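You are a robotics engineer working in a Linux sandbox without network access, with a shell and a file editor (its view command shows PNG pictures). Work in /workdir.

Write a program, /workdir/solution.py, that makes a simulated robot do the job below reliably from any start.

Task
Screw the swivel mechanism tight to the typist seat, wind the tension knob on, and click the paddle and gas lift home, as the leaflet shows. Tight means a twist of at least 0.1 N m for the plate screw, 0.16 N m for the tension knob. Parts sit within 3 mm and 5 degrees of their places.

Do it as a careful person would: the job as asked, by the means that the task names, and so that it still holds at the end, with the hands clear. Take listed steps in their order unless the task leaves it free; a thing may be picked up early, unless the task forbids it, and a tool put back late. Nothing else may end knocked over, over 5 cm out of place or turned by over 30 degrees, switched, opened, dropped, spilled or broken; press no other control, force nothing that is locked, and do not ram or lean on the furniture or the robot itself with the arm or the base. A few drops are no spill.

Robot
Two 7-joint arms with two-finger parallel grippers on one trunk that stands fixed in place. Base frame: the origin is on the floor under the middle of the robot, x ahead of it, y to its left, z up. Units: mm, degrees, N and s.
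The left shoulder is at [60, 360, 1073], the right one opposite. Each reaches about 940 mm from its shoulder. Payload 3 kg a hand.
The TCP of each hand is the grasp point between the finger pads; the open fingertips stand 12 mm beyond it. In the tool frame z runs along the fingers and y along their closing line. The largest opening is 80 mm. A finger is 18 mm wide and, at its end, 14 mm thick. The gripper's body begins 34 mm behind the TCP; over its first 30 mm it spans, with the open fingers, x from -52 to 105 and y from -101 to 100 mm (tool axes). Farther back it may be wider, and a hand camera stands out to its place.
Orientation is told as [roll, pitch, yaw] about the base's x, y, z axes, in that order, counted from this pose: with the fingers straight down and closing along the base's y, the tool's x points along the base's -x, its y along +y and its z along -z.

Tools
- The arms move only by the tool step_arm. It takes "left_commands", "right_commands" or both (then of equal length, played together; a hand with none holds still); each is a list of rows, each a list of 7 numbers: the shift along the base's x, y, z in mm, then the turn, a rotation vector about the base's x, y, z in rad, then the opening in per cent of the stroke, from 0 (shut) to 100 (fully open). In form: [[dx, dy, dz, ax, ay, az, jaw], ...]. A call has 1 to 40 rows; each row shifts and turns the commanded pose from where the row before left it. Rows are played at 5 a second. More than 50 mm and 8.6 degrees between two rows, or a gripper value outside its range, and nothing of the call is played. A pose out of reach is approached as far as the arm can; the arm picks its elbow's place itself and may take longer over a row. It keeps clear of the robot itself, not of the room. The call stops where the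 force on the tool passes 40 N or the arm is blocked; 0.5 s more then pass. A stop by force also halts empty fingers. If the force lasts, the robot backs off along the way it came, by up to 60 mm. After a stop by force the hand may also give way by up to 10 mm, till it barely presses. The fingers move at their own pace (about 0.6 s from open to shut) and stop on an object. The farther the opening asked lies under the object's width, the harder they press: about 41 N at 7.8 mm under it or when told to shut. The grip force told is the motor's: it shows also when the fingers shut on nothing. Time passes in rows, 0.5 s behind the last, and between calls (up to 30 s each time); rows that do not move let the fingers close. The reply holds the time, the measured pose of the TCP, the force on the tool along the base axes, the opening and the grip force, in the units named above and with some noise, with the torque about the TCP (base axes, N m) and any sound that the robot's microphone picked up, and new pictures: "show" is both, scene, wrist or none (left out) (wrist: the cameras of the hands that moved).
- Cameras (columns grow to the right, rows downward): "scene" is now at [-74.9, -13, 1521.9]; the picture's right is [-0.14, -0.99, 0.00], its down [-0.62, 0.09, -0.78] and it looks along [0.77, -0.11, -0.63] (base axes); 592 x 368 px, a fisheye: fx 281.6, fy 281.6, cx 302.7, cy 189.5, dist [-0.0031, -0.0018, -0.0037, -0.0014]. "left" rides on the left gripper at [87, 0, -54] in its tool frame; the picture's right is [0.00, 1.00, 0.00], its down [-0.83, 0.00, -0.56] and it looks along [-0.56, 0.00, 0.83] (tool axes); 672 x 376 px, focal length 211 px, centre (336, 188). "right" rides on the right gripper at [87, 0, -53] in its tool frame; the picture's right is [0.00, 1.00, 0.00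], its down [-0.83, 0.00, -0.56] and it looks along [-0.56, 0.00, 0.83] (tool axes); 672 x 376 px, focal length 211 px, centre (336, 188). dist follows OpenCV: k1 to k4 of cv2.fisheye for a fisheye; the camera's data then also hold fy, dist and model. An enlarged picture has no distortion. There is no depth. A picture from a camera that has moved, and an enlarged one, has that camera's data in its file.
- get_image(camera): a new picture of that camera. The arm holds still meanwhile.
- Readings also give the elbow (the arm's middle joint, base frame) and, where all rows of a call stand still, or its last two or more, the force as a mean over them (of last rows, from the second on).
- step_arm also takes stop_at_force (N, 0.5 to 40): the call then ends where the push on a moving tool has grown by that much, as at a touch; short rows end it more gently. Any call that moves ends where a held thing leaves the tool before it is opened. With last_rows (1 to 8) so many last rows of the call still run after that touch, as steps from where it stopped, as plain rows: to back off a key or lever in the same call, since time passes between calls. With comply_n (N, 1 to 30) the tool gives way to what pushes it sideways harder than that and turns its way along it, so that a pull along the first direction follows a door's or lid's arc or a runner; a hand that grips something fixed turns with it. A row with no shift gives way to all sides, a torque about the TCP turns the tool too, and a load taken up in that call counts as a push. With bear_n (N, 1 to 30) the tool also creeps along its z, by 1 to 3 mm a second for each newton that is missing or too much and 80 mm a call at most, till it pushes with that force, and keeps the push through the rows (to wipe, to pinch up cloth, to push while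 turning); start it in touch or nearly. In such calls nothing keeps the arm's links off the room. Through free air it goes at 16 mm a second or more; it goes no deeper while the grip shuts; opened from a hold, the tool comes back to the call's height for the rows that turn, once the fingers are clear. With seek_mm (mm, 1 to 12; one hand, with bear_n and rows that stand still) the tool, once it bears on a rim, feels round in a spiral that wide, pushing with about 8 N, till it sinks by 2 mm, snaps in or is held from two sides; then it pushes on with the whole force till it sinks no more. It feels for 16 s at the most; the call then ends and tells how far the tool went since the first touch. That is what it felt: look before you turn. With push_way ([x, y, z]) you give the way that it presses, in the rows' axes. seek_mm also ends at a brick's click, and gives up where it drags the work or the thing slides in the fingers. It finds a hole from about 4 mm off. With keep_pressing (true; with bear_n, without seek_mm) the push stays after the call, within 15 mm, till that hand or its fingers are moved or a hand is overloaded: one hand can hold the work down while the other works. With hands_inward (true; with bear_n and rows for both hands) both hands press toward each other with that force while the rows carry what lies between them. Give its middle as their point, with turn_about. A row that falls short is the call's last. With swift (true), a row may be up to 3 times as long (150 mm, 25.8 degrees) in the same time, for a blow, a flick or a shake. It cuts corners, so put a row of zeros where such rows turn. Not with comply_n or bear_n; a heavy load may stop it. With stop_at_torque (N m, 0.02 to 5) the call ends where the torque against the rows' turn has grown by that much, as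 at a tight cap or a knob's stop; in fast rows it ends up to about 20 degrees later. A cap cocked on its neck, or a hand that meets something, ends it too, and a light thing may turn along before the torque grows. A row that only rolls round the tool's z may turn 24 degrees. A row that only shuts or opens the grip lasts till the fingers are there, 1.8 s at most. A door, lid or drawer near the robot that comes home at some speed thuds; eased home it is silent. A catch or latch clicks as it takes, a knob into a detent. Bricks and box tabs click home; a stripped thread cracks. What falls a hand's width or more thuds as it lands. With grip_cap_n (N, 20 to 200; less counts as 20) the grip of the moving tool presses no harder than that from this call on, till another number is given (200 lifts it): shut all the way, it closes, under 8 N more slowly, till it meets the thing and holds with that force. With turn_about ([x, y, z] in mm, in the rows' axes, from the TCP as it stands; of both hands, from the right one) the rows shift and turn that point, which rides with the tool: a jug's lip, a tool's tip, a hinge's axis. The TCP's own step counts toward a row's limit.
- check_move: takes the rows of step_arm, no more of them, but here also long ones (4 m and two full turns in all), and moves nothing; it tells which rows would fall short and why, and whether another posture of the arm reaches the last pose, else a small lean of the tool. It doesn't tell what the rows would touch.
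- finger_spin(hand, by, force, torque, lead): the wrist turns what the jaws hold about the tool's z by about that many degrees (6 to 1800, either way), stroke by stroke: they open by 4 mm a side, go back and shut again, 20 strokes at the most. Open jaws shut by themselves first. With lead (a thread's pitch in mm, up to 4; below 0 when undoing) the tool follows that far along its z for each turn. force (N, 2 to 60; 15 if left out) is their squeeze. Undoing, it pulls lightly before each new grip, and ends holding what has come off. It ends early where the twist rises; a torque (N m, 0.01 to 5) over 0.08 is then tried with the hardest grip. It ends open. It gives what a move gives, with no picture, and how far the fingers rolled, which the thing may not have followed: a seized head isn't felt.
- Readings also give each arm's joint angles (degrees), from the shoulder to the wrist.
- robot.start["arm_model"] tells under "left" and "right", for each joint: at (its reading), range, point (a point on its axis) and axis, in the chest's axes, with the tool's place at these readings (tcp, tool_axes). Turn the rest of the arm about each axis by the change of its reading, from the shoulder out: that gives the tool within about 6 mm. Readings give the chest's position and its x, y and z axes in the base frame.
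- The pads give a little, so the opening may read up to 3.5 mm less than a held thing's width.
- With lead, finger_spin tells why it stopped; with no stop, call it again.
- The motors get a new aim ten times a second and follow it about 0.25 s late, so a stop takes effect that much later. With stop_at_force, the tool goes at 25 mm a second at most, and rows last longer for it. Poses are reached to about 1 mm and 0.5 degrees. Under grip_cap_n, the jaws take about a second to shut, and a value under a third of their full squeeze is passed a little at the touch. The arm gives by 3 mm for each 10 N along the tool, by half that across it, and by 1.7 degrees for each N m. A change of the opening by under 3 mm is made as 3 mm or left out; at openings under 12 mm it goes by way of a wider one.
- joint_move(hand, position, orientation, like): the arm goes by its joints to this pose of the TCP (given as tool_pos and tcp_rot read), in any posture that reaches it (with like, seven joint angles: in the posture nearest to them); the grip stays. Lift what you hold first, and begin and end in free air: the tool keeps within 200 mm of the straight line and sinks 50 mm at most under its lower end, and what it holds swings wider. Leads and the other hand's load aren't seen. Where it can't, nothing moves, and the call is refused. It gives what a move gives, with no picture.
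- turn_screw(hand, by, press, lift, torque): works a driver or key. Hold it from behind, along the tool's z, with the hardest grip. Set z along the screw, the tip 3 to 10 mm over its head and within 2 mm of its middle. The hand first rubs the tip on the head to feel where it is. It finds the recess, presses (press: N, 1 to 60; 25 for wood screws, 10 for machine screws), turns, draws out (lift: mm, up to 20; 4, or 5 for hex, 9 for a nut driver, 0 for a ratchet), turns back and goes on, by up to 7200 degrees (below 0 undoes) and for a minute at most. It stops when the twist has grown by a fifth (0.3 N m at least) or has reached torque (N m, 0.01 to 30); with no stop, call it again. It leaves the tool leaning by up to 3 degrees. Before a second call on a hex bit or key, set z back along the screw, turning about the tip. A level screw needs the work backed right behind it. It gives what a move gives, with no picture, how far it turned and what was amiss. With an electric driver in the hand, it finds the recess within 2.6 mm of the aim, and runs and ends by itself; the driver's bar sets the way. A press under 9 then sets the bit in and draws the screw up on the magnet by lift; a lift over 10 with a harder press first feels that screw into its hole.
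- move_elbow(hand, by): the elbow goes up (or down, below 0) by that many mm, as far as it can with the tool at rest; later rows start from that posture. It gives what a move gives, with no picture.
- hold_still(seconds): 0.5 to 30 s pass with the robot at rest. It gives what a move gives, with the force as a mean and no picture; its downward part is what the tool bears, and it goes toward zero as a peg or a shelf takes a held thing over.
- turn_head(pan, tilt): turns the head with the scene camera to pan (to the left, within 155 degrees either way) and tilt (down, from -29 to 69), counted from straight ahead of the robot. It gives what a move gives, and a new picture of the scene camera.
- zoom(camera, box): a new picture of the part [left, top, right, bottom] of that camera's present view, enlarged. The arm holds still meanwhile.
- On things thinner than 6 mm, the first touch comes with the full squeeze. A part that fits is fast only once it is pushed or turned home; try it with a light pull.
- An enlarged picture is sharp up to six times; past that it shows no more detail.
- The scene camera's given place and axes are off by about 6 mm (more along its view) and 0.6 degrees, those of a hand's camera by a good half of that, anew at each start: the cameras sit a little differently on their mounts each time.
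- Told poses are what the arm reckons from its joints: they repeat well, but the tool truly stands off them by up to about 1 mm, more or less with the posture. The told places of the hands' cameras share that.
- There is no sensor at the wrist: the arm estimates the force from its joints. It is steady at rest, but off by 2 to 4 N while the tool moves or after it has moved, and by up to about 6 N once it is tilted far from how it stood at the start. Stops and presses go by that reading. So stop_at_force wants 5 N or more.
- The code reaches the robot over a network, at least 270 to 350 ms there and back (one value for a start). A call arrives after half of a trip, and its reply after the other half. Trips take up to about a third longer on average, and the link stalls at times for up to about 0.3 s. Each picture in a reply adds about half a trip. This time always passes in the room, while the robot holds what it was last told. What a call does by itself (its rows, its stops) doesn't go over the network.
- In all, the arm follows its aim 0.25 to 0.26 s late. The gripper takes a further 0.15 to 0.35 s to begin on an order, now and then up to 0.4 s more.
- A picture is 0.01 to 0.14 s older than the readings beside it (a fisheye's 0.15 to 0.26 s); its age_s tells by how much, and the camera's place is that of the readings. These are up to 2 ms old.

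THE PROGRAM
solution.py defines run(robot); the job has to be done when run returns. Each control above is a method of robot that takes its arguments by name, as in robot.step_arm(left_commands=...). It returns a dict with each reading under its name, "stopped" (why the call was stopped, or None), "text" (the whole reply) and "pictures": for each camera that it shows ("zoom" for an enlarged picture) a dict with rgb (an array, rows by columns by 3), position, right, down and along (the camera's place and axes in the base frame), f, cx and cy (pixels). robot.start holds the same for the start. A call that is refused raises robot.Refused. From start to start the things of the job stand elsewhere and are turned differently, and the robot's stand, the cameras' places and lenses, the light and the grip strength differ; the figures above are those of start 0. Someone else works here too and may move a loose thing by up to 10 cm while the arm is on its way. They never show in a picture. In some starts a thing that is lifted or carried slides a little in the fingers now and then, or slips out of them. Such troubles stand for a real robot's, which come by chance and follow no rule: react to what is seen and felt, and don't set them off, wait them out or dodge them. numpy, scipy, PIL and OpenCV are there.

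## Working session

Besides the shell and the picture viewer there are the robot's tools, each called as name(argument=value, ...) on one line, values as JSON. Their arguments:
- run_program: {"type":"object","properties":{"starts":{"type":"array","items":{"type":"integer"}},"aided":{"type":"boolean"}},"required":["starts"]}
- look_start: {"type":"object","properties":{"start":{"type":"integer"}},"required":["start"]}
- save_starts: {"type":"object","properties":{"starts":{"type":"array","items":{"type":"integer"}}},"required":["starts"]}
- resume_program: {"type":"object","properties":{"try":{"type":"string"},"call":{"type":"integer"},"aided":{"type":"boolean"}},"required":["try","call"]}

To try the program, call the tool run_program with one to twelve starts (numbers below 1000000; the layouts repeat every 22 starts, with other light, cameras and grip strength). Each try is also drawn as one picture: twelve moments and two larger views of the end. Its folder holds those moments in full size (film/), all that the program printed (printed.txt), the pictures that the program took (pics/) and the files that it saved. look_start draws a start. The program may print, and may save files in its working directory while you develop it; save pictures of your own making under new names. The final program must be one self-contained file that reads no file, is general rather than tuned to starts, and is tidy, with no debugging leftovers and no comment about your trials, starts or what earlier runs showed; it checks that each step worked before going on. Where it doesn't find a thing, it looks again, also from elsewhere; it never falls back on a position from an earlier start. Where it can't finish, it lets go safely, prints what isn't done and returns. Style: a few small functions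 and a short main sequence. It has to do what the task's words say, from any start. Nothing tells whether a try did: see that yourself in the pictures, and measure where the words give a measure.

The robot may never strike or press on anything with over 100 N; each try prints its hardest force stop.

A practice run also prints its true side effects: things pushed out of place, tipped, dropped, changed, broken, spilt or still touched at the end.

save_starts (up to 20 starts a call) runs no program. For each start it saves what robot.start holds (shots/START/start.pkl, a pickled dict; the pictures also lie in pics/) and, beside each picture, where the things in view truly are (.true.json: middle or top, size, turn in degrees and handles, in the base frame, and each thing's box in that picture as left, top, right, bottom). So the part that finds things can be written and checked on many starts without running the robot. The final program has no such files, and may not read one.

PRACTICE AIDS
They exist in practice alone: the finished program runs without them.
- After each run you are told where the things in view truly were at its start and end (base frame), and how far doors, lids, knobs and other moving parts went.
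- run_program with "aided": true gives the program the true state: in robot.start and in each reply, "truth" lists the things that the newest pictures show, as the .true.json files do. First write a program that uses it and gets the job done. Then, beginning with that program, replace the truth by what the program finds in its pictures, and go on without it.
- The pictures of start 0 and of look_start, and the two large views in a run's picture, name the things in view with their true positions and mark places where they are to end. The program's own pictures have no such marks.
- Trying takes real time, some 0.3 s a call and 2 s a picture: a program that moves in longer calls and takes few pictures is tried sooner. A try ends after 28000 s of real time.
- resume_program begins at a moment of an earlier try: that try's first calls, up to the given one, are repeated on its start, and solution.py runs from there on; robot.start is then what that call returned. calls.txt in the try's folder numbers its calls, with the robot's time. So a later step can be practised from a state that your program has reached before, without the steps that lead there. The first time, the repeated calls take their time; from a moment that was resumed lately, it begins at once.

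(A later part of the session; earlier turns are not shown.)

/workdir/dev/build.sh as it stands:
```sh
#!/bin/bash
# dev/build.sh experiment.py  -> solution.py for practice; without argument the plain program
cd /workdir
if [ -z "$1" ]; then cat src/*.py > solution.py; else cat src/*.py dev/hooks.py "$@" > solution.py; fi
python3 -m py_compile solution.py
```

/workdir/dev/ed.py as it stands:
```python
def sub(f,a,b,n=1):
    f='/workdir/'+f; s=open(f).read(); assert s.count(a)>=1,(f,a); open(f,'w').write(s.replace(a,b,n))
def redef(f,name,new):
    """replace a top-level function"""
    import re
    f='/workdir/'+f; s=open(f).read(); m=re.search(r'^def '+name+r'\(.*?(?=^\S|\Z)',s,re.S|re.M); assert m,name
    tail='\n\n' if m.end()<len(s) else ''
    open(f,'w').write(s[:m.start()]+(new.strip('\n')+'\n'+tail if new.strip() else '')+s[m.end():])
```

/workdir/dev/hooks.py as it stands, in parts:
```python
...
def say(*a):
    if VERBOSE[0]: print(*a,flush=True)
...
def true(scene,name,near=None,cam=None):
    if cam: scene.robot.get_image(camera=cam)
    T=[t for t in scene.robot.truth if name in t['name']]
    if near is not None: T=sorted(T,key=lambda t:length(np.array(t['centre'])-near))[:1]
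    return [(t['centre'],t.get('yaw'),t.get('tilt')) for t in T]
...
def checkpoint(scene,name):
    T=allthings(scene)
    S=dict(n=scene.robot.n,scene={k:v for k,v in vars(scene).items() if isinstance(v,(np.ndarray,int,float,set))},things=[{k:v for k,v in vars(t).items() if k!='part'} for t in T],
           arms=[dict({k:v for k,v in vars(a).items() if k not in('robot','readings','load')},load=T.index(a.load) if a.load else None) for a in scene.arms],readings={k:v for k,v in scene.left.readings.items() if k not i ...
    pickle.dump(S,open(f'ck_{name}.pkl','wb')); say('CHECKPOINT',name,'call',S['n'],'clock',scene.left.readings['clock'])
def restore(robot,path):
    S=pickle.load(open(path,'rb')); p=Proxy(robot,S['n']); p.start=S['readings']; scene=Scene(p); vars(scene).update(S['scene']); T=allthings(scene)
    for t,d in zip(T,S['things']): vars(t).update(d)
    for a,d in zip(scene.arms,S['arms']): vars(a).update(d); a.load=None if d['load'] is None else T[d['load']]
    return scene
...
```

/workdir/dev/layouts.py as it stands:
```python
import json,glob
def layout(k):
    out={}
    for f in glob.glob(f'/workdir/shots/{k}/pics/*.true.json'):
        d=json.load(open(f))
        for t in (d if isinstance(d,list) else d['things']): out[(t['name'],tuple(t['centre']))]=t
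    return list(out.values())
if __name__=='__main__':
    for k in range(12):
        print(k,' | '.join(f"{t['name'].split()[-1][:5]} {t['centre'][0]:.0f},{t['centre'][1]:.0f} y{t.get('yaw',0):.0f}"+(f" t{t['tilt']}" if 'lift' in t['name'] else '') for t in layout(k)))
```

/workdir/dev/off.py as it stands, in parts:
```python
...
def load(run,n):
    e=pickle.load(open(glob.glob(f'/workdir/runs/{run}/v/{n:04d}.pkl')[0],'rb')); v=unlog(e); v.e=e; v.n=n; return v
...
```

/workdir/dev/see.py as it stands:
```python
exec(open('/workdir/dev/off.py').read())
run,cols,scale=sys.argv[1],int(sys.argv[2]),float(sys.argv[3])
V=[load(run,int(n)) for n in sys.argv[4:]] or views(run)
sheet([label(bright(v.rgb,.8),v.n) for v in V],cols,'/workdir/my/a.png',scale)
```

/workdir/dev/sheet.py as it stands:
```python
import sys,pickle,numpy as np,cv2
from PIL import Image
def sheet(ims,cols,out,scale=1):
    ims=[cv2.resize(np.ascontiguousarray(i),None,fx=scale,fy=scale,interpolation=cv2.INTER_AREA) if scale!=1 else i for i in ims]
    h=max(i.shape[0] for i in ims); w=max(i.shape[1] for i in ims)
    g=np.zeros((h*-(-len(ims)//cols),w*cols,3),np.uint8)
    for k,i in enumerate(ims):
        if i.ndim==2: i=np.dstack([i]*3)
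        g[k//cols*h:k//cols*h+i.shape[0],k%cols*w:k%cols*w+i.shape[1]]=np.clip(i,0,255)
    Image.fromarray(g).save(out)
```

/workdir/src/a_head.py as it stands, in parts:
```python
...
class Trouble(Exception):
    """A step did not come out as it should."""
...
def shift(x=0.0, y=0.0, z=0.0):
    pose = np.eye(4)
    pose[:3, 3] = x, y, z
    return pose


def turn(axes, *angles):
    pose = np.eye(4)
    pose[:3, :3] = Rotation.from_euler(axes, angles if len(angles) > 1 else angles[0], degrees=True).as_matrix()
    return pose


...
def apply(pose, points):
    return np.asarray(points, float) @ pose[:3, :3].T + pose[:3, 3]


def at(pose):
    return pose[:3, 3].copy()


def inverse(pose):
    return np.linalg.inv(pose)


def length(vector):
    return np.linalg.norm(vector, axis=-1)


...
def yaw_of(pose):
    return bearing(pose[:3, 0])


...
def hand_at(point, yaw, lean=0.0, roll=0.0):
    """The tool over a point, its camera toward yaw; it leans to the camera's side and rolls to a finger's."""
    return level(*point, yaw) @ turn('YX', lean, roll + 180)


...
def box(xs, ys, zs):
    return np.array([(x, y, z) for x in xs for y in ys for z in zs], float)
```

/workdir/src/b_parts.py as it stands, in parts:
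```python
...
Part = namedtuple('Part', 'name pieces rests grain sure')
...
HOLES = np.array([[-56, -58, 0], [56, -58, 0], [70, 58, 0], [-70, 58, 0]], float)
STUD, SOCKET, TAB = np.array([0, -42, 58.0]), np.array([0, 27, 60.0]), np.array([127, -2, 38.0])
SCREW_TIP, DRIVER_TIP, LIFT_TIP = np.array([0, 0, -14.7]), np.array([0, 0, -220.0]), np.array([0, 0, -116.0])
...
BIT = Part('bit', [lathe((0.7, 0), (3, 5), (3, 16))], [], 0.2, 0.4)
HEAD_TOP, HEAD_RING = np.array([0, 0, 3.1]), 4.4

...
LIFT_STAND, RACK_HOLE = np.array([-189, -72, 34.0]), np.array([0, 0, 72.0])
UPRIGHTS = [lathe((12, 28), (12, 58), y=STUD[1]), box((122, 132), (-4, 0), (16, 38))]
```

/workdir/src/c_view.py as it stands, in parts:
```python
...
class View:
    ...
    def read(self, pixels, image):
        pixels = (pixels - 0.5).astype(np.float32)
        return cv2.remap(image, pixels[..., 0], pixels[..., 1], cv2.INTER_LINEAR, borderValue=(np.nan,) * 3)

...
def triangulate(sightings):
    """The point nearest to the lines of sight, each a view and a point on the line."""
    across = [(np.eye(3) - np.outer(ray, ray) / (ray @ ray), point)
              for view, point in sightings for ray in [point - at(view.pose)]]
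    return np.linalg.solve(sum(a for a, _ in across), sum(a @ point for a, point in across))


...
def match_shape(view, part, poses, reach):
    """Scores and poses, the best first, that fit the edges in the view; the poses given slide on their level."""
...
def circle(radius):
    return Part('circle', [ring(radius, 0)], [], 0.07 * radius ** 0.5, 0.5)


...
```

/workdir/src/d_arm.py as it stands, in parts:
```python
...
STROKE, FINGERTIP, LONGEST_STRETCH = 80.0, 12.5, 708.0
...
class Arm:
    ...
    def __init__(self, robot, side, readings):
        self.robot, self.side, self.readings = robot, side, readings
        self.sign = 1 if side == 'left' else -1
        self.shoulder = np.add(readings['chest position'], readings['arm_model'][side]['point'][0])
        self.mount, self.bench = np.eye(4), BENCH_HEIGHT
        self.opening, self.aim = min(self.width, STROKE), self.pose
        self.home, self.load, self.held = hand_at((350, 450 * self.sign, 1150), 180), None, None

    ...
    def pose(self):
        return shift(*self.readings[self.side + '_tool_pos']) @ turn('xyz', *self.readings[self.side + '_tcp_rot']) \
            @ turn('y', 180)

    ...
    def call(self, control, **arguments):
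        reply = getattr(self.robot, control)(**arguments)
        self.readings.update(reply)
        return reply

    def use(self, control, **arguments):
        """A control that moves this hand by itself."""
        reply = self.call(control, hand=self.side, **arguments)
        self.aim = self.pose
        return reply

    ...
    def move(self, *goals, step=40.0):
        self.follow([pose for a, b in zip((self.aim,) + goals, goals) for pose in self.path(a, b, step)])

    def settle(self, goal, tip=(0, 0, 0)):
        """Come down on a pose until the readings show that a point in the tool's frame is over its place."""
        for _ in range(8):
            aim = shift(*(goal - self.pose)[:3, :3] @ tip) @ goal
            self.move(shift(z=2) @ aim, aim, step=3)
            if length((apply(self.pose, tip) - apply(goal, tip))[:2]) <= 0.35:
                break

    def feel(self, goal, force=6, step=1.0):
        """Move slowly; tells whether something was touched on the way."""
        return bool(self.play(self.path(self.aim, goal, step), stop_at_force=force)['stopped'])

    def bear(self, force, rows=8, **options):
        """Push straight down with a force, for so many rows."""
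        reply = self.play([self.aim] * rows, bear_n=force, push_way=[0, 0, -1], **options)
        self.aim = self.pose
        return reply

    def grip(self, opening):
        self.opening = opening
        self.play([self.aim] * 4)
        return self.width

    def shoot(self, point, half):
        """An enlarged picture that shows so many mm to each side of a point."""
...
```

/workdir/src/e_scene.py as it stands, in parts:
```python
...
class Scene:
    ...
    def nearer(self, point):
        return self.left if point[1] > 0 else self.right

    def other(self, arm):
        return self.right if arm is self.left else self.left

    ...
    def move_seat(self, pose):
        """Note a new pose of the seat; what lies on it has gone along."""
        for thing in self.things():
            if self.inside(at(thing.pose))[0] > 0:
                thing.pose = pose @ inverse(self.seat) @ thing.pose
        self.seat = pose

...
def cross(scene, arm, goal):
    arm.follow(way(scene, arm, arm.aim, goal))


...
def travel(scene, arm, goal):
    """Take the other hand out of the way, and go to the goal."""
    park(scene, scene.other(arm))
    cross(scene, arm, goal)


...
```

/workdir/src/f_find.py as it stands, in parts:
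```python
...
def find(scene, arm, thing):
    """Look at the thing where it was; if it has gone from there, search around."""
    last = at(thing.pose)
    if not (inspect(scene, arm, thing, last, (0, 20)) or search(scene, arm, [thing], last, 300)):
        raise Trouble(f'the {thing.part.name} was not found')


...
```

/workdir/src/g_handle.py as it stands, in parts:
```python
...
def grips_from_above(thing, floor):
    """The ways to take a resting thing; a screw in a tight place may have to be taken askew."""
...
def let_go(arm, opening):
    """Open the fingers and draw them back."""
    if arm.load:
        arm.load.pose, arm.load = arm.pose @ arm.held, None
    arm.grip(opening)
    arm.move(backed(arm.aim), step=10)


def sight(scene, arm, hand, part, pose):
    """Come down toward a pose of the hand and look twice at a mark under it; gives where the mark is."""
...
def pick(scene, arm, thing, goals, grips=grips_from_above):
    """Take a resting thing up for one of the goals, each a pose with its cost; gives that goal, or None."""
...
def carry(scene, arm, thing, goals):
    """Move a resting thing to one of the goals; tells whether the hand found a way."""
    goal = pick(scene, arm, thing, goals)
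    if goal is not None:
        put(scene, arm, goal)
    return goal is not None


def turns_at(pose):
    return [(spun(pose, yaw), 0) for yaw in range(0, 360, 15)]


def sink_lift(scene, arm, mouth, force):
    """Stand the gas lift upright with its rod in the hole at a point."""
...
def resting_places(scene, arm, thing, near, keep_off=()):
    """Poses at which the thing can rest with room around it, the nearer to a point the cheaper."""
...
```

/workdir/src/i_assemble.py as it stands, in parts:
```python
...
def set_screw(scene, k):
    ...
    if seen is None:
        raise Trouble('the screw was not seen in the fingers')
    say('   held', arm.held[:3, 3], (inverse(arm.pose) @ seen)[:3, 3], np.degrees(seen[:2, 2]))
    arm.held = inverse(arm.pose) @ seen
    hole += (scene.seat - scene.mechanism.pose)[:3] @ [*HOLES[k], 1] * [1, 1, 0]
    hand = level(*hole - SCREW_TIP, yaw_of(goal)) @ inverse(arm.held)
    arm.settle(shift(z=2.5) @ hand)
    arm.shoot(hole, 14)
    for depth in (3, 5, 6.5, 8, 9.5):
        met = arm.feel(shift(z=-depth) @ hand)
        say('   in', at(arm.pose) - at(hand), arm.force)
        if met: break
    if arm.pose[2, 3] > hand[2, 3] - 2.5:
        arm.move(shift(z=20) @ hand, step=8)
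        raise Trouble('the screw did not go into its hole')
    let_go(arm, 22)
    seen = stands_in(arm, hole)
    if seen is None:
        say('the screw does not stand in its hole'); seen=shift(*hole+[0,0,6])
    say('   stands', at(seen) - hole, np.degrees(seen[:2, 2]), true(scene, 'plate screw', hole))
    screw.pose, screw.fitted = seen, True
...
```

resume_program(try="035_start5", call=272, aided=true)

```text
start 5: the program ran to its end; ended at 1077 s after 198 calls; force stops 0; side effects: none; picture: runs/038_start5/film.png
truly, at the start (base frame, mm): typist seat middle [731.0, 9.0, 767.0], turned -90.0 degrees; swivel mechanism middle [675.0, 309.0, 770.0], turned 88.0 degrees; plate screw middle [533.0, -99.0, 744.0], turned -14.0 degrees; plate screw middle [550.0, -60.0, 744.0], turned 91.0 degrees; plate screw middle [648.0, -421.0, 744.0], turned -150.0 degrees; plate screw middle [726.0, -280.0, 744.0], turned 167.0 degrees; tension knob middle [801.0, 301.0, 754.0], turned -42.0 degrees; lever paddle middle [885.0, 331.0, 750.0], turned -180.0 degrees; short gas lift middle [547.0, -404.0, 765.0], turned 89.0 degrees; electric cross screwdriver middle [805.0, -263.0, 899.0], turned -90.0 degrees; way bar (green end pushed in: it drives in; red: o middle [800.0, -263.0, 848.0], slid to 5.0 (shut -5.0, open 5.0); cross screwdriver middle [805.0, -348.0, 841.0], turned -90.0 degrees; electric cross screwdriver shaft middle [806.0, -263.0, 795.0], turned to -0.0 degrees (shut 0.0, open 360.0)
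truly, at the end (base frame, mm): typist seat middle [663.0, 9.0, 767.0], turned -92.0 degrees; swivel mechanism middle [662.0, -15.0, 825.0], turned -91.0 degrees; plate screw middle [719.0, -62.0, 793.0], turned 162.0 degrees; plate screw middle [603.0, -44.0, 793.0], turned 151.0 degrees; plate screw middle [607.0, 68.0, 793.0], turned 18.0 degrees; plate screw middle [723.0, 78.0, 793.0], turned -4.0 degrees; tension knob middle [801.0, 301.0, 754.0], turned -42.0 degrees; lever paddle middle [885.0, 331.0, 750.0], turned -180.0 degrees; short gas lift middle [616.0, -335.0, 841.0], turned 129.0 degrees; electric cross screwdriver middle [803.0, -262.0, 899.0], turned -90.0 degrees; way bar (green end pushed in: it drives in; red: o middle [799.0, -262.0, 848.0], slid to 5.0 (shut -5.0, open 5.0); cross screwdriver middle [805.0, -348.0, 841.0], turned -90.0 degrees; electric cross screwdriver shaft middle [805.0, -262.0, 795.0], turned to -7625.7 degrees (shut 0.0, open 360.0); leaflet middle [1065.0, 10.0, 873.0], turned -90.0 degrees
truly, parts that move: way bar (green end pushed in: it drives in; red: o slides from -5 (shut) to 5 (open) mm: 5 at the start, 5 to 5 on the way, 5 at the end; electric cross screwdriver shaft turns from 0 (shut) to 360 (open) degrees: -0 at the start, -7625.7 to -0 on the way, -7625.7 at the end
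179.2 lean [  1. -72.] cost -72 w 9.6 # 375
  sight [0.8 0.2 2.1]
   held [-5.2  0.   8.3] [-5.8 -0.4  9.3] [-0.8  0.3]
   in [ 0.  -0.5 -2.9] [0.  2.  0.9]
   in [ 0.  -0.3 -5.1] [ 0.5 -0.4 -0.1]
   in [ 0.  -0.6 -6. ] [ 1.2 -0.5  0.1]
   in [-0.2 -0.1 -8.3] [0.1 0.2 0. ]
   #390 step_arm > stopped in row 2 (left hand): the force on the tool changed by as much as was asked; the commanded pose now lies on the row's line, as far along as the tool got
   in [ 0.  -0.1 -9.5] [0.7 1.1 0.9]
   stands [0.1 0.4 6.1] [-0.1 -0.6] [([725.0, 81.0, 798.0], 71.0, 0)]
CHECKPOINT set call 393 clock 915.7
driver [ 805.5 -262.2  740.2] [([805.0, -263.0, 899.0], -90.0, 0)]
   bit [ 3.8 -0.2  0. ]
   #414 step_arm > stopped in row 9 (right hand): the force on the tool changed by as much as was asked; the commanded pose now lies on the row's line, as far along as the tool got
   touch [ 0.2  0.3 -1.7] [ 2.3 -0.  -0.6]
   #417 step_arm > heard: click
   driven True [-0.1  0.1 -7.7] [ 0.2 -0.2  5.8] [0.05, 0.04, 0.47]
    [([725.0, 79.0, 793.0], -3.0, 0)]
   bit [-0.8  0.8  0. ]
   #431 step_arm > stopped in row 10 (right hand): the force on the tool changed by as much as was asked; the commanded pose now lies on the row's line, as far along as the tool got
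   touch [-0.8  0.6 -1.4] [ 0.4 -3.1  1.1]
   #434 step_arm > heard: click
   driven True [-0.3  1.5 -7.4] [0.1 1.3 7.1] [-0.17, 0.3, 0.62]
    [([722.0, -62.0, 793.0], 162.0, 0)]
   bit [-0.4  0.2  0. ]
   #443 step_arm > stopped in row 8 (right hand): the force on the tool changed by as much as was asked; the commanded pose now lies on the row's line, as far along as the tool got
   touch [ 0.2 -0.6 -1.2] [ 0.5 -0.4 -0.9]
   #447 step_arm > heard: click
   driven True [ 0.5 -0.3 -7. ] [-0.2 -1.   5. ] [0.2, 0.13, 0.36]
    [([607.0, 68.0, 793.0], 18.0, 0)]
   bit [-0.4 -0.2  0. ]
   #458 step_arm > stopped in row 9 (right hand): the force on the tool changed by as much as was asked; the commanded pose now lies on the row's line, as far along as the tool got
   touch [ 0.3  1.2 -0.9] [-5.6  0.3  0.2]
   #461 step_arm > heard: click
   driven True [ 0.7  1.3 -6.8] [1.8 0.1 6.9] [-0.37, 0.26, 0.31]
    [([603.0, -44.0, 793.0], 151.0, 0)]
   bit [ 0.6 -0.   0. ]
   rack [1.3 0.8 0. ]
   #468 step_arm > stopped in row 25 (right hand): the force on the tool changed by as much as was asked; the commanded pose now lies on the row's line, as far along as the tool got
   home [ 0.3 -0.6  1. ]
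CHECKPOINT driven call 470 clock 1076.7
```

```bash
cd /workdir; cat runs/038_start5/printed.txt | cut -c1-150 | grep -v 'step_arm > stopped'; ls runs/038_start5/v | tr '\n' ' '
```

```text
 inspect 274 screw True [529.9  95.6 799.3] y-175.2 [([538.0, 95.0, 799.0], 54.0, 78)]
 take left screw [531.6  95.1 799.3] y-176.1 lean [  5. -72.] cost -72 w 9.6 # 282
  sight [ 0.5 -0.2  1.8]
   held [-5.2 -0.   8.3] [-5.2 -0.7  9.2] [ 1.  -1.5]
   in [ 0.2 -0.3 -3.3] [-0.1 -0.5  0.8]
   in [-0.1 -0.  -4.7] [ 0.5 -0.7  0.8]
   in [-0.2 -0.2 -6.4] [0.2 0.  0.8]
   in [-0.1 -0.3 -7.7] [ 1.  -0.4  1. ]
   in [-0.5 -0.2 -9.4] [-0.2  0.6 -1.2]
   stands [-0.4  0.4  6.1] [-0.1 -1. ] [([608.0, 67.0, 798.0], 92.0, 0)]
 inspect 307 screw True [533.6 -71.1 800.4] y-179.4 [([539.0, -72.0, 799.0], 51.0, 78)]
 take right screw [534.5 -71.  800.4] y180.0 lean [ -0. -72.] cost -72 w 9.6 # 315
  sight [3.1 0.3 0.5]
   held [-5.2  0.   8.3] [-5.7  0.4  6. ] [ 1.9 -2. ]
   in [ 0.1 -0.1 -3.4] [ 1.4  0.5 -0.5]
   in [-0.3  0.  -5.4] [ 1.5 -0.1  1.1]
   in [-0.2  0.1 -5.5] [ 1.2 -0.4  3.1]
   in [-0.6 -0.1 -5.6] [ 0.8 -1.   6. ]
   in [-0.8 -0.2 -5.5] [ 0.  -0.3  2.1]
   stands [0.2 0.  6. ] [ 0.  -0.1] [([608.0, -45.0, 798.0], -136.0, 0)]
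 inspect 334 screw True [532.6 -27.2 800.4] y179.5 [([538.0, -28.0, 799.0], -53.0, 78)]
 take right screw [533.1 -27.  800.4] y179.3 lean [ -1. -72.] cost -72 w 9.6 # 342
  sight [3.2 0.8 0.3]
   held [-5.2 -0.   8.3] [-6.1 -0.3  7.6] [ 1.3 -1.8]
   in [-0.4  0.2 -2.7] [ 1.  -0.4 -0.4]
   in [-0.2 -0.  -5. ] [ 0.8  0.  -0.5]
   in [-0.1  0.1 -6.3] [1.2 0.2 0. ]
   in [ 0.1  0.1 -7.5] [0.7 0.5 2.1]
   in [-0.2 -0.1 -7.6] [-0.2  0.   3.6]
   stands [0.3 0.4 6. ] [-0.1 -0.4] [([724.0, -59.0, 798.0], -131.0, 0)]
 inspect 367 screw True [534.5  13.4 799.3] y178.4 [([541.0, 12.0, 799.0], 51.0, 78)]
 take left screw [534.5  13.  799.3] y-179.2 lean [  1. -72.] cost -72 w 9.6 # 375
  sight [0.8 0.2 2.1]
   held [-5.2  0.   8.3] [-5.8 -0.4  9.3] [-0.8  0.3]
   in [ 0.  -0.5 -2.9] [0.  2.  0.9]
   in [ 0.  -0.3 -5.1] [ 0.5 -0.4 -0.1]
   in [ 0.  -0.6 -6. ] [ 1.2 -0.5  0.1]
   in [-0.2 -0.1 -8.3] [0.1 0.2 0. ]
   in [ 0.  -0.1 -9.5] [0.7 1.1 0.9]
   stands [0.1 0.4 6.1] [-0.1 -0.6] [([725.0, 81.0, 798.0], 71.0, 0)]
CHECKPOINT set call 393 clock 915.7
driver [ 805.5 -262.2  740.2] [([805.0, -263.0, 899.0], -90.0, 0)]
   bit [ 3.8 -0.2  0. ]
   touch [ 0.2  0.3 -1.7] [ 2.3 -0.  -0.6]
   #417 step_arm > heard: click
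   driven True [-0.1  0.1 -7.7] [ 0.2 -0.2  5.8] [0.05, 0.04, 0.47]
    [([725.0, 79.0, 793.0], -3.0, 0)]
   bit [-0.8  0.8  0. ]
   touch [-0.8  0.6 -1.4] [ 0.4 -3.1  1.1]
   #434 step_arm > heard: click
   driven True [-0.3  1.5 -7.4] [0.1 1.3 7.1] [-0.17, 0.3, 0.62]
    [([722.0, -62.0, 793.0], 162.0, 0)]
   bit [-0.4  0.2  0. ]
   touch [ 0.2 -0.6 -1.2] [ 0.5 -0.4 -0.9]
   #447 step_arm > heard: click
   driven True [ 0.5 -0.3 -7. ] [-0.2 -1.   5. ] [0.2, 0.13, 0.36]
    [([607.0, 68.0, 793.0], 18.0, 0)]
   bit [-0.4 -0.2  0. ]
   touch [ 0.3  1.2 -0.9] [-5.6  0.3  0.2]
   #461 step_arm > heard: click
   driven True [ 0.7  1.3 -6.8] [1.8 0.1 6.9] [-0.37, 0.26, 0.31]
    [([603.0, -44.0, 793.0], 151.0, 0)]
   bit [ 0.6 -0.   0. ]
   rack [1.3 0.8 0. ]
   home [ 0.3 -0.6  1. ]
CHECKPOINT driven call 470 clock 1076.7
0274.pkl 0277.pkl 0284.pkl 0286.pkl 0287.pkl 0296.pkl 0304.pkl 0307.pkl 0310.pkl 0317.pkl 0319.pkl 0320.pkl 0324.pkl 0332.pkl 0334.pkl 0337.pkl 0344.pkl 0346.pkl 0347.pkl 0356.pkl 0364.pkl 0367.pkl 0370.pkl 0377.pkl 0379.pkl 0380.pkl 0385.pkl 0393.pkl 0396.pkl 0403.pkl 0405.pkl 0413.pkl 0419.pkl 0421.pkl 0423.pkl 0430.pkl 0436.pkl 0438.pkl 0440.pkl 0442.pkl 0449.pkl 0451.pkl 0453.pkl 0457.pkl 0463.pkl 0465.pkl 0466.pkl 
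```

View /workdir/runs/038_start5/film.png

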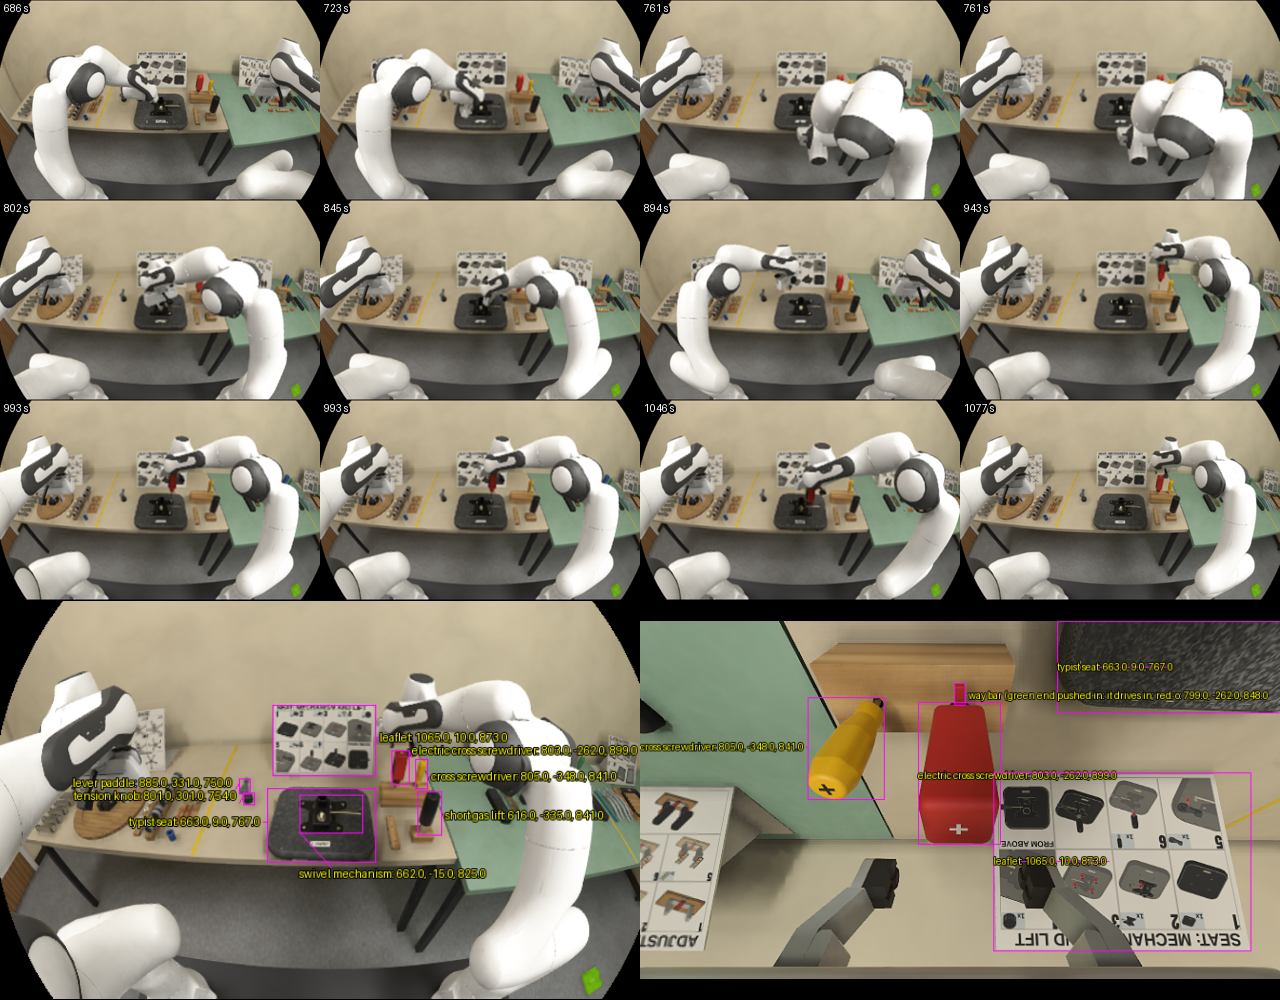

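```bash
cd /workdir; python3 dev/layouts.py 2>&1 | cut -c1-330 | head -40; cat > /tmp/t.py <<'E'
exec(open('/workdir/dev/off.py').read())
S=pickle.load(open('/workdir/runs/035_start5/ck_mech.pkl','rb')); M=S['things'][0]['pose']
print(M[:3,3],yaw_of(M))
def rect(a,b): return Part('r',[box((-a,a),(-b,b),(0,))],[],0.12,0.5)
for name,ns,p,parts in (('stud',(274,276,278),STUD,[circle(r) for r in (2.6,2.8,3.0,3.2,4.0)]),('socket',(280,282,284),SOCKET,[circle(r) for r in (13.5,14,14.5,15,15.5,18,18.5)]),('tab',(286,288,290),TAB,[rect(4,1),rect(3.8,1),rect(4.2,1.2),rect(5,2)])):
    for k,part in enumerate(parts):
        S=[];sc=[]
        for n in ns:
            v=load('035_start5',n); f=match_shape(v,part,[M@shift(*p)],6); S.append((v,at(f[0][1]))); sc.append([round(float(x[0]),2) for x in f[:2]])
        P=triangulate(S); print(name,np.ptp(part.pieces[0],axis=0)[:2]/2,sc,apply(inverse(M),P),[length(np.cross(P-q,(q-at(v.pose))/length(q-at(v.pose)))).round(2) for v,q in S])
E
python3 /tmp/t.py
```

```text
0 seat 781,-90 y-90 | mecha 672,225 y93 | screw 659,-526 y-157 | screw 725,-443 y134 | screw 579,-351 y-137 | screw 584,-174 y-163 | knob 833,153 y145 | paddl 816,296 y-133 | lift 786,-383 y2 t91 | screw 855,-362 y-90
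1 seat 709,-17 y2 | mecha 671,340 y111 | screw 540,-260 y-154 | knob 911,380 y124 | paddl 820,344 y-84 | lift 540,-334 y39 t91 | screw 805,-263 y-90 | o 800,-263 y0 | screw 805,-348 y-90
2 seat 707,-32 y-90 | mecha 691,297 y-117 | screw 532,-314 y-173 | screw 556,-402 y-104 | screw 725,-293 y-81 | knob 897,355 y-65 | paddl 898,259 y-80 | lift 647,-422 y-125 t91 | screw 805,-263 y-90 | screw 805,-348 y-90 | o 800,-263 y0
3 seat 768,-82 y-94 | mecha 678,225 y-172 | screw 539,-375 y-49 | screw 567,-521 y-149 | screw 714,-480 y-130 | knob 847,159 y-132 | paddl 895,248 y-10 | lift 718,-408 y-176 t0 | screw 805,-362 y-90 | screw 805,-447 y-90 | o 800,-362 y0
4 seat 718,70 y-89 | mecha 677,403 y45 | screw 718,-317 y-177 | screw 553,-229 y162 | screw 726,-282 y-96 | screw 739,-189 y79 | knob 845,315 y-85 | paddl 904,393 y-159 | lift 605,-359 y121 t91 | screw 805,-213 y-90 | screw 805,-298 y-90
5 seat 731,9 y-90 | mecha 675,309 y88 | screw 533,-99 y-14 | screw 550,-60 y91 | screw 648,-421 y-150 | screw 726,-280 y167 | knob 801,301 y-42 | paddl 885,331 y-180 | lift 547,-404 y89 t91 | screw 805,-263 y-90 | o 800,-263 y0 | screw 805,-348 y-90 | shaft 806,-263 y0
6 seat 764,83 y-92 | mecha 618,398 y-84 | screw 554,-314 y-130 | screw 536,-191 y-97 | screw 565,-100 y-55 | screw 554,26 y-68 | knob 875,315 y-144 | paddl 901,464 y154 | lift 672,-251 y-84 t91 | screw 805,-162 y-90 | screw 805,-247 y-90 | o 800,-162 y0 | shaft 806,-162 y0
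7 seat 738,-136 y-92 | mecha 622,274 y84 | screw 543,-346 y92 | screw 679,-479 y-116 | screw 549,-155 y-71 | knob 588,113 y175 | paddl 852,166 y-169 | lift 542,-484 y79 t91 | screw 805,-362 y-90 | screw 805,-447 y-90 | o 800,-362 y0
8 seat 740,69 y-84 | mecha 629,405 y145 | screw 555,-230 y-107 | screw 743,-212 y159 | screw 533,-78 y-153 | screw 726,-284 y38 | knob 878,347 y40 | paddl 897,431 y-10 | lift 583,-361 y-140 t91 | screw 805,-213 y-90 | screw 805,-298 y-90 | o 800,-213 y0 | shaft 806,-213 y0
9 seat 752,130 y87 | mecha 672,451 y-2 | screw 565,-295 y76 | screw 648,-80 y93 | screw 557,-166 y176 | screw 547,-245 y158 | knob 900,351 y-94 | paddl 904,460 y81 | lift 687,-305 y-116 t91 | screw 805,-162 y-90 | screw 805,-247 y-90 | o 800,-162 y0 | shaft 806,-162 y0
10 seat 712,141 y-92 | mecha 717,454 y-96 | screw 680,-199 y59 | screw 569,-81 y-149 | screw 520,-197 y-174 | screw 539,-155 y-58 | knob 945,364 y-154 | paddl 921,464 y-139 | lift 566,-311 y-49 t91 | screw 805,-163 y-90 | screw 805,-248 y-90 | o 800,-163 y0 | shaft 806,-163 y0
11 seat 758,-1 y179 | mecha 645,359 y-104 | screw 524,-161 y-140 | screw 571,-403 y-58 | screw 683,-295 y-168 | knob 853,244 y52 | paddl 902,380 y149 | lift 689,-383 y-114 t91 | screw 805,-262 y-90 | screw 805,-347 y-90 | o 800,-262 y0 | shaft 806,-262 y0
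[664.69  11.39 794.1 ] -89.84834422667909
stud [2.6 2.6] [[0.39, 0.39], [0.34, 0.25], [0.41, 0.4]] [  1.45 -39.51  60.3 ] [np.float64(3.49), np.float64(2.81), np.float64(0.98)]
stud [2.8 2.8] [[0.7, 0.39], [0.47, 0.24], [0.67, 0.27]] [  0.36 -42.1   59.22] [np.float64(0.49), np.float64(0.2), np.float64(0.42)]
stud [3. 3.] [[0.82, 0.28], [0.49, 0.26], [0.87, 0.31]] [  0.36 -42.06  59.24] [np.float64(0.45), np.float64(0.18), np.float64(0.48)]
stud [3.2 3.2] [[0.56, 0.31], [0.44, 0.24], [0.71, 0.21]] [  0.14 -42.06  59.49] [np.float64(0.81), np.float64(0.39), np.float64(0.68)]
stud [4. 4.] [[0.92, 0.22], [0.33, 0.28], [0.36]] [ -0.13 -42.08  58.55] [np.float64(0.22), np.float64(0.91), np.float64(0.86)]
socket [13.5 13.5] [[0.73], [0.75, 0.35], [0.61, 0.38]] [-0.29 26.59 59.47] [np.float64(1.2), np.float64(0.42), np.float64(0.88)]
socket [14. 14.] [[0.94], [0.95, 0.21], [0.93, 0.43]] [ 0.   26.8  59.71] [np.float64(0.56), np.float64(0.09), np.float64(0.49)]
socket [14.5 14.5] [[0.84], [0.89], [0.92]] [ 0.13 26.79 59.55] [np.float64(0.54), np.float64(0.04), np.float64(0.53)]
socket [15. 15.] [[0.67, 0.45], [0.73], [0.72]] [ 0.51 26.97 61.82] [np.float64(0.17), np.float64(0.26), np.float64(0.41)]
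socket [15.5 15.5] [[0.52, 0.45], [0.7, 0.51], [0.81, 0.57]] [ 0.02 26.84 61.32] [np.float64(0.6), np.float64(0.11), np.float64(0.51)]
socket [18. 18.] [[0.39, 0.39], [0.39, 0.39], [0.48, 0.46]] [-1.44 25.96 57.64] [np.float64(2.99), np.float64(1.61), np.float64(1.73)]
socket [18.5 18.5] [[0.38, 0.37], [0.45, 0.36], [0.49, 0.43]] [-0.89 28.36 60.48] [np.float64(3.33), np.float64(1.98), np.float64(1.86)]
tab [4. 1.] [[0.94, 0.75], [0.9, 0.69], [0.93, 0.71]] [124.71  -1.81  43.24] [np.float64(0.07), np.float64(0.33), np.float64(0.27)]
tab [3.8 1. ] [[0.96, 0.74], [0.9, 0.68], [0.95, 0.7]] [124.71  -1.81  43.24] [np.float64(0.07), np.float64(0.33), np.float64(0.27)]
tab [4.2 1.2] [[0.76, 0.72], [0.83, 0.69], [0.81, 0.73]] [124.75  -1.76  43.4 ] [np.float64(0.15), np.float64(0.38), np.float64(0.28)]
tab [5. 2.] [[0.82, 0.5], [0.83, 0.36], [0.78, 0.55]] [124.75  -1.84  41.41] [np.float64(0.09), np.float64(0.37), np.float64(0.29)]
```

```bash
cd /workdir; python3 dev/see.py 038_start5 4 0.48 403 405 413 419 421 423 430 436 451 453 457 463 465 466
```

```text
(no output)
```

View /workdir/my/a.png

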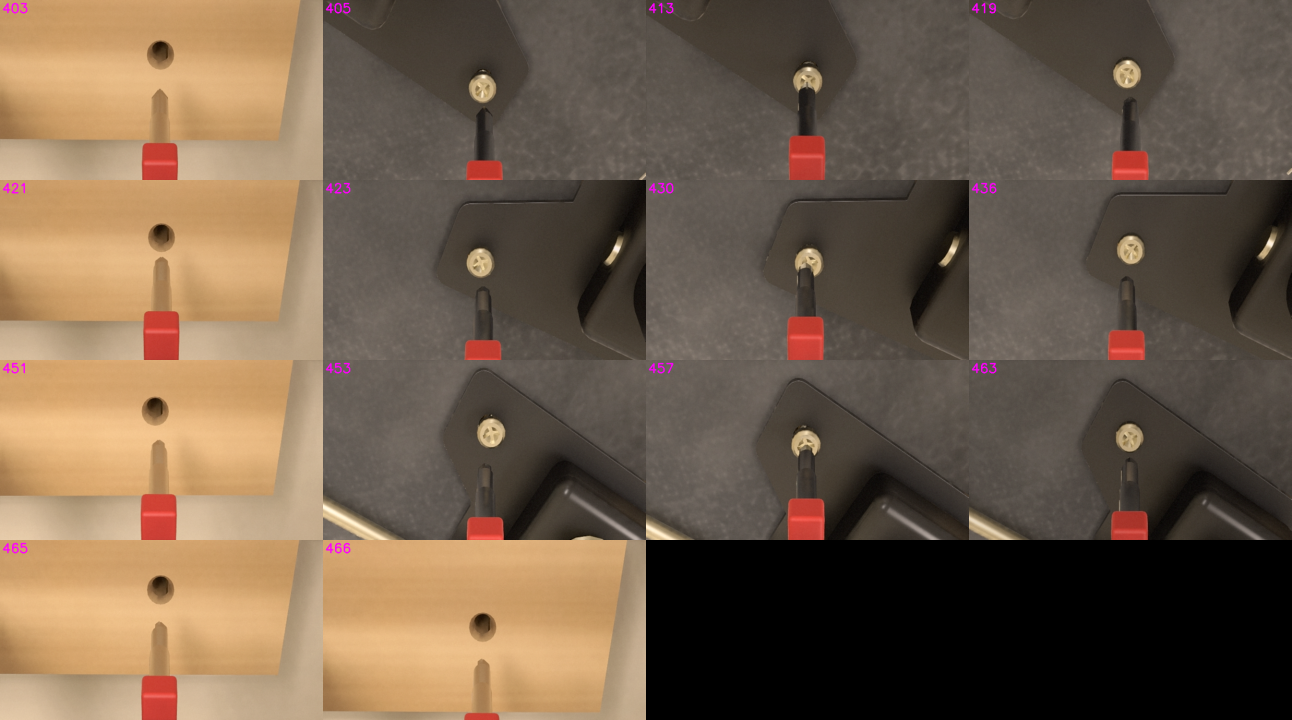

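```bash
cd /workdir; cat > /tmp/p.py <<'E'
exec(open('/workdir/dev/ed.py').read())
sub('src/b_parts.py',"np.array([0, -42, 58.0]), np.array([0, 27, 60.0]), np.array([127, -2, 38.0])","np.array([0, -42, 59.0]), np.array([0, 27, 60.0]), np.array([124.8, -1.9, 43.0])")
sub('src/b_parts.py',"box((122, 132), (-4, 0), (16, 38))]","box((120, 130), (-4, 0), (16, 43))]")
sub('src/b_parts.py',"HEAD_TOP, HEAD_RING =","TAB_END = Part('tab', [box((-3.9, 3.9), (-1, 1), (0,))], [], 0.12, 0.5)\nHEAD_TOP, HEAD_RING =")
sub('src/d_arm.py',"""        self.readings.update(reply)
""","""        self.readings.update(reply)
        self.clicks += 'heard: click' in reply['text']
""")
sub('src/d_arm.py',"self.opening, self.aim = min(self.width, STROKE), self.pose","self.opening, self.aim, self.clicks = min(self.width, STROKE), self.pose, 0")
sub('src/i_assemble.py',"""    for depth in (3, 5, 6.5, 8, 9.5):
        met = arm.feel(shift(z=-depth) @ hand)
        say('   in', at(arm.pose) - at(hand), arm.force)
        if met: break
""","""    arm.feel(shift(z=-10) @ hand)
    say('   in', at(arm.pose) - at(hand), arm.force)
""")
E
python3 /tmp/p.py; cat > src/j_finish.py <<'E'


def find_work(scene, arm):
    """Find the seat again by the mechanism that is on it."""
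    was = scene.mechanism.pose
    find(scene, arm, scene.mechanism)
    seen, scene.mechanism.pose = scene.mechanism.pose, was
    scene.move_seat(seen @ inverse(was) @ scene.seat)


def fetch(scene, thing, goals, grips):
    """Take a thing up for one of the goals; if no hand can, it is first put beside the seat. Gives hand and goal."""
    for _ in range(3):
        near = scene.nearer(at(thing.pose))
        find(scene, near, thing)
        for arm in (near, scene.other(near)):
            goal = pick(scene, arm, thing, goals, grips)
            if goal is not None:
                return arm, goal
        beside = np.array([560, scene.seat[1, 3] + 240 * near.sign, 0])
        carry(scene, near, thing, resting_places(scene, near, thing, beside))
    raise Trouble(f'no hand finds a way to bring the {thing.part.name} to its place')


def upright_grips(thing, floor):
    return [grip for grip in grips_from_above(thing, floor) if (thing.pose @ grip.pose)[2, 2] < -0.999]


def wind_knob(scene):
    knob = scene.knob
    find_work(scene, scene.nearer(at(scene.seat)))
    stud = scene.mechanism.pose @ shift(*STUD)
    arm, goal = fetch(scene, knob, turns_at(stud), upright_grips)
    arm.shoot(at(arm.pose @ arm.held), 35)
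    top = sight(scene, arm, goal @ inverse(arm.held), circle(3), stud)
    arm.shoot(at(arm.pose @ arm.held), 35)
    hand = shift(*top - at(goal)) @ goal @ inverse(arm.held)
    arm.settle(shift(z=3) @ hand)
    arm.feel(shift(z=-25) @ hand)
    say('   on', at(arm.pose) - at(hand), arm.force)
    for _ in range(4):
        reply = arm.use('finger_spin', by=1800, force=15, torque=0.3, lead=1.25)
        say('   spun', at(arm.pose) - at(hand), arm.force, arm.width, true(scene, 'knob', cam=arm.side))
        if 'twist' in reply['text']: break
    arm.opening = arm.width
    let_go(arm, 58)
    knob.fitted = True


def side_grips(paddle, floor):
    return [grip for grip in grips_from_above(paddle, floor) if abs(grip.pose[0, 1]) > 0.9]


def fit_paddle(scene):
    paddle = scene.paddle
    find_work(scene, scene.nearer(at(scene.seat)))
    tab = scene.mechanism.pose @ shift(*TAB)
    arm, goal = fetch(scene, paddle, [(tab @ turn('z', -90), 0)], side_grips)
    arm.shoot(at(arm.pose @ arm.held), 35)
    top = sight(scene, arm, goal @ inverse(arm.held), TAB_END, tab)
    arm.shoot(at(arm.pose @ arm.held), 35)
    hand = shift(*top - at(goal)) @ goal @ inverse(arm.held)
    arm.settle(shift(z=3) @ hand)
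    arm.feel(shift(z=-25) @ hand)
    say('   on', at(arm.pose) - at(hand), arm.force)
    clicks = arm.clicks
    for force in (10, 15, 20, 25, 30):
        arm.bear(force)
        say('   pressed', force, at(arm.pose) - at(hand), arm.force, arm.clicks - clicks)
        if arm.clicks > clicks: break
    let_go(arm, 34)
    say(true(scene, 'paddle', cam=arm.side))
    paddle.fitted = True


def fit_lift(scene):
    lift, arm = scene.lift, scene.right
    find_work(scene, arm)
    find(scene, arm, lift)
    sink_lift(scene, arm, apply(scene.mechanism.pose, SOCKET), 10)
    top = apply(lift.pose, [0, 0, 79])
    arm = scene.nearer(top)
    arm.opening = 0
    hand = hand_at(top + [0, 0, FINGERTIP], 180)
    travel(scene, arm, shift(z=15) @ hand)
    arm.feel(shift(z=-25) @ hand)
    say('   on', at(arm.pose) - at(hand), arm.force)
    clicks = arm.clicks
    for force in (10, 15, 20, 25, 30):
        arm.bear(force)
        say('   pressed', force, at(arm.pose) - at(hand), arm.force, arm.clicks - clicks)
        if arm.clicks > clicks: break
    arm.move(shift(z=30) @ hand)
    say(true(scene, 'lift', cam=arm.side))
E
cat > dev/x5.py <<'E'
def run(robot):
    scene=restore(robot,'/workdir/runs/038_start5/ck_driven.pkl')
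    wind_knob(scene)
    checkpoint(scene,'knob')
    fit_paddle(scene)
    checkpoint(scene,'paddle')
    fit_lift(scene)
E
dev/build.sh dev/x5.py
```

```text
(no output)
```

resume_program(try="038_start5", call=470, aided=true)

```text
start 5: the program crashed; ended at 1413 s after 76 calls; force stops 0; side effects: none; picture: runs/039_start5/film.png
truly, at the start (base frame, mm): typist seat middle [731.0, 9.0, 767.0], turned -90.0 degrees; swivel mechanism middle [675.0, 309.0, 770.0], turned 88.0 degrees; plate screw middle [533.0, -99.0, 744.0], turned -14.0 degrees; plate screw middle [550.0, -60.0, 744.0], turned 91.0 degrees; plate screw middle [648.0, -421.0, 744.0], turned -150.0 degrees; plate screw middle [726.0, -280.0, 744.0], turned 167.0 degrees; tension knob middle [801.0, 301.0, 754.0], turned -42.0 degrees; lever paddle middle [885.0, 331.0, 750.0], turned -180.0 degrees; short gas lift middle [547.0, -404.0, 765.0], turned 89.0 degrees; electric cross screwdriver middle [805.0, -263.0, 899.0], turned -90.0 degrees; way bar (green end pushed in: it drives in; red: o middle [800.0, -263.0, 848.0], slid to 5.0 (shut -5.0, open 5.0); cross screwdriver middle [805.0, -348.0, 841.0], turned -90.0 degrees; electric cross screwdriver shaft middle [806.0, -263.0, 795.0], turned to -0.0 degrees (shut 0.0, open 360.0)
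truly, at the end (base frame, mm): typist seat middle [662.0, 9.0, 767.0], turned -92.0 degrees; swivel mechanism middle [662.0, -15.0, 825.0], turned -91.0 degrees; plate screw middle [606.0, 68.0, 793.0], turned 18.0 degrees; plate screw middle [723.0, 78.0, 793.0], turned -4.0 degrees; tension knob middle [621.0, 11.0, 856.0], turned 84.0 degrees; lever paddle middle [657.0, -146.0, 831.0], turned -91.0 degrees; short gas lift middle [616.0, -335.0, 841.0], turned 129.0 degrees; way bar (green end pushed in: it drives in; red: o middle [799.0, -262.0, 848.0], slid to 5.0 (shut -5.0, open 5.0); electric cross screwdriver middle [803.0, -262.0, 899.0], turned -90.0 degrees; electric cross screwdriver shaft middle [805.0, -262.0, 795.0], turned to -7625.7 degrees (shut 0.0, open 360.0); cross screwdriver middle [805.0, -348.0, 841.0], turned -90.0 degrees; leaflet middle [1065.0, 10.0, 873.0], turned -90.0 degrees
truly, parts that move: way bar (green end pushed in: it drives in; red: o slides from -5 (shut) to 5 (open) mm: 5 at the start, 5 to 5 on the way, 5 at the end; electric cross screwdriver shaft turns from 0 (shut) to 360 (open) degrees: -0 at the start, -7625.7 to -0 on the way, -7625.7 at the end
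gers rolled: 1030.0 | strokes: 7
   spun [ 0.8  0.7 -3.3] [-0.3 -0.8 -1.4] 60.7 [([620.0, 10.0, 860.0], -103.0, 0)]
   #496 finger_spin > fingers rolled: 890.0 | strokes: 6
   spun [ 0.6  0.6 -4.6] [ 0.8  1.5 -1. ] 59.0 [([620.0, 10.0, 857.0], 85.0, 0)]
   #498 finger_spin > fingers rolled: 364.0 | strokes: 5 | stopped: the twist at the wrist rose to the torque asked for
   spun [ 0.6  0.3 -4. ] [ 1.7  1.3 -1.2] 60.0 [([621.0, 11.0, 856.0], 84.0, 0)]
CHECKPOINT knob call 501 clock 1314.7
 inspect 503 mechanism True [660.4  10.3 794.1] y-91.0 [([662.0, -15.0, 825.0], -91.0, 0)]
 inspect 505 paddle True [912.6 331.4 739.1] y90.4 [([885.0, 331.0, 750.0], -180.0, 0)]
 take left paddle [914.3 332.4 739.1] y90.5 lean [  0. -25.] cost 10.3 w 18.0 # 512
 carried True left paddle # 522
 inspect 524 paddle True [558.1 249.8 739.1] y0.5 [([560.0, 280.0, 750.0], 90.0, 0)]
 take left paddle [558.  251.7 739.1] y0.2 lean [-0. -0.] cost 2.0 w 18.0 # 531
  sight [0.1 0.  0.8]
   #539 step_arm > stopped in row 16 (left hand): the force on the tool changed by as much as was asked; the commanded pose now lies on the row's line, as far along as the tool got
   on [  0.6  -1.3 -10.9] [ 0.9 -2.4  2.4]
   pressed 10 [  0.5  -1.4 -16.7] [ 1.7 -1.9 10.6] 0
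   pressed 15 [  0.8  -1.5 -16.8] [-0.1 -0.3 15.7] 0
   #542 step_arm > heard: snap
   pressed 20 [  1.3  -1.7 -17.8] [-3.9  3.9 21.9] 0
   pressed 25 [  1.3  -1.7 -17.9] [-3.7  3.2 25.7] 0
   pressed 30 [  1.3  -1.7 -18. ] [-5.   4.4 28.1] 0
Traceback (most recent call last):
  File "solution.py", line 1520, in run
    fit_paddle(scene)
    ~~~~~~~~~~^^^^^^^
  File "solution.py", line 1418, in fit_paddle
    let_go(arm, 34)
    ~~~~~~^^^^^^^^^
  File "solution.py", line 963, in let_go
    arm.move(backed(arm.aim), step=10)
    ~~~~~~~~^^^^^^^^^^^^^^^^^^^^^^^^^^
  File "solution.py", line 478, in move
    self.follow([pose for a, b in zip((self.aim,) + goals, goals) for pose in self.path(a, b, step)])
    ~~~~~~~~~~~^^^^^^^^^^^^^^^^^^^^^^^^^^^^^^^^^^^^^^^^^^^^^^^^^^^^^^^^^^^^^^^^^^^^^^^^^^^^^^^^^^^^^^
  File "solution.py", line 475, in follow
    raise Trouble(f'the {self.side} hand did not get where it should: {stopped or "out of reach"}')
<run_path>.Trouble: the left hand did not get where it should: out of reach
```

```bash
cd /workdir; cat runs/039_start5/printed.txt | cut -c1-200 | head -16; sed -n '/^49[0-9]/p' runs/039_start5/calls.txt; ls runs/039_start5/v | tr '\n' ' '; python3 dev/see.py 039_start5 4 0.48
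```

```text
 inspect 473 mechanism True [661.4  10.5 794.1] y-91.0 [([662.0, -15.0, 825.0], -91.0, 0)]
 inspect 475 knob True [799.4 301.8 739.1] y31.8 [([801.0, 301.0, 754.0], -42.0, 0)]
 take left knob [800.7 301.3 739.1] y32.9 lean [ 0. -0.] cost 0.0 w 39.6 # 482
  sight [0.4 0.  1. ]
   #493 step_arm > stopped in row 11 (left hand): the force on the tool changed by as much as was asked; the commanded pose now lies on the row's line, as far along as the tool got
   on [ 0.9  0.3 -3.2] [ 2.9  2.3 -2.3]
   #494 finger_spin > fingers rolled: 1030.0 | strokes: 7
   spun [ 0.8  0.7 -3.3] [-0.3 -0.8 -1.4] 60.7 [([620.0, 10.0, 860.0], -103.0, 0)]
   #496 finger_spin > fingers rolled: 890.0 | strokes: 6
   spun [ 0.6  0.6 -4.6] [ 0.8  1.5 -1. ] 59.0 [([620.0, 10.0, 857.0], 85.0, 0)]
   #498 finger_spin > fingers rolled: 364.0 | strokes: 5 | stopped: the twist at the wrist rose to the torque asked for
   spun [ 0.6  0.3 -4. ] [ 1.7  1.3 -1.2] 60.0 [([621.0, 11.0, 856.0], 84.0, 0)]
CHECKPOINT knob call 501 clock 1314.7
 inspect 503 mechanism True [660.4  10.3 794.1] y-91.0 [([662.0, -15.0, 825.0], -91.0, 0)]
 inspect 505 paddle True [912.6 331.4 739.1] y90.4 [([885.0, 331.0, 750.0], -180.0, 0)]
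 take left paddle [914.3 332.4 739.1] y90.5 lean [  0. -25.] cost 10.3 w 18.0 # 512
490 1122.4 s step_arm
491 1123.6 s step_arm
492 1124.9 s step_arm
493 1128.0 s step_arm
494 1197.0 s finger_spin
495 1197.3 s get_image
496 1262.5 s finger_spin
497 1262.8 s get_image
498 1310.7 s finger_spin
499 1311.0 s get_image
0473.pkl 0475.pkl 0478.pkl 0483.pkl 0485.pkl 0487.pkl 0488.pkl 0503.pkl 0505.pkl 0508.pkl 0524.pkl 0527.pkl 0532.pkl 0534.pkl 0536.pkl 0537.pkl 
```

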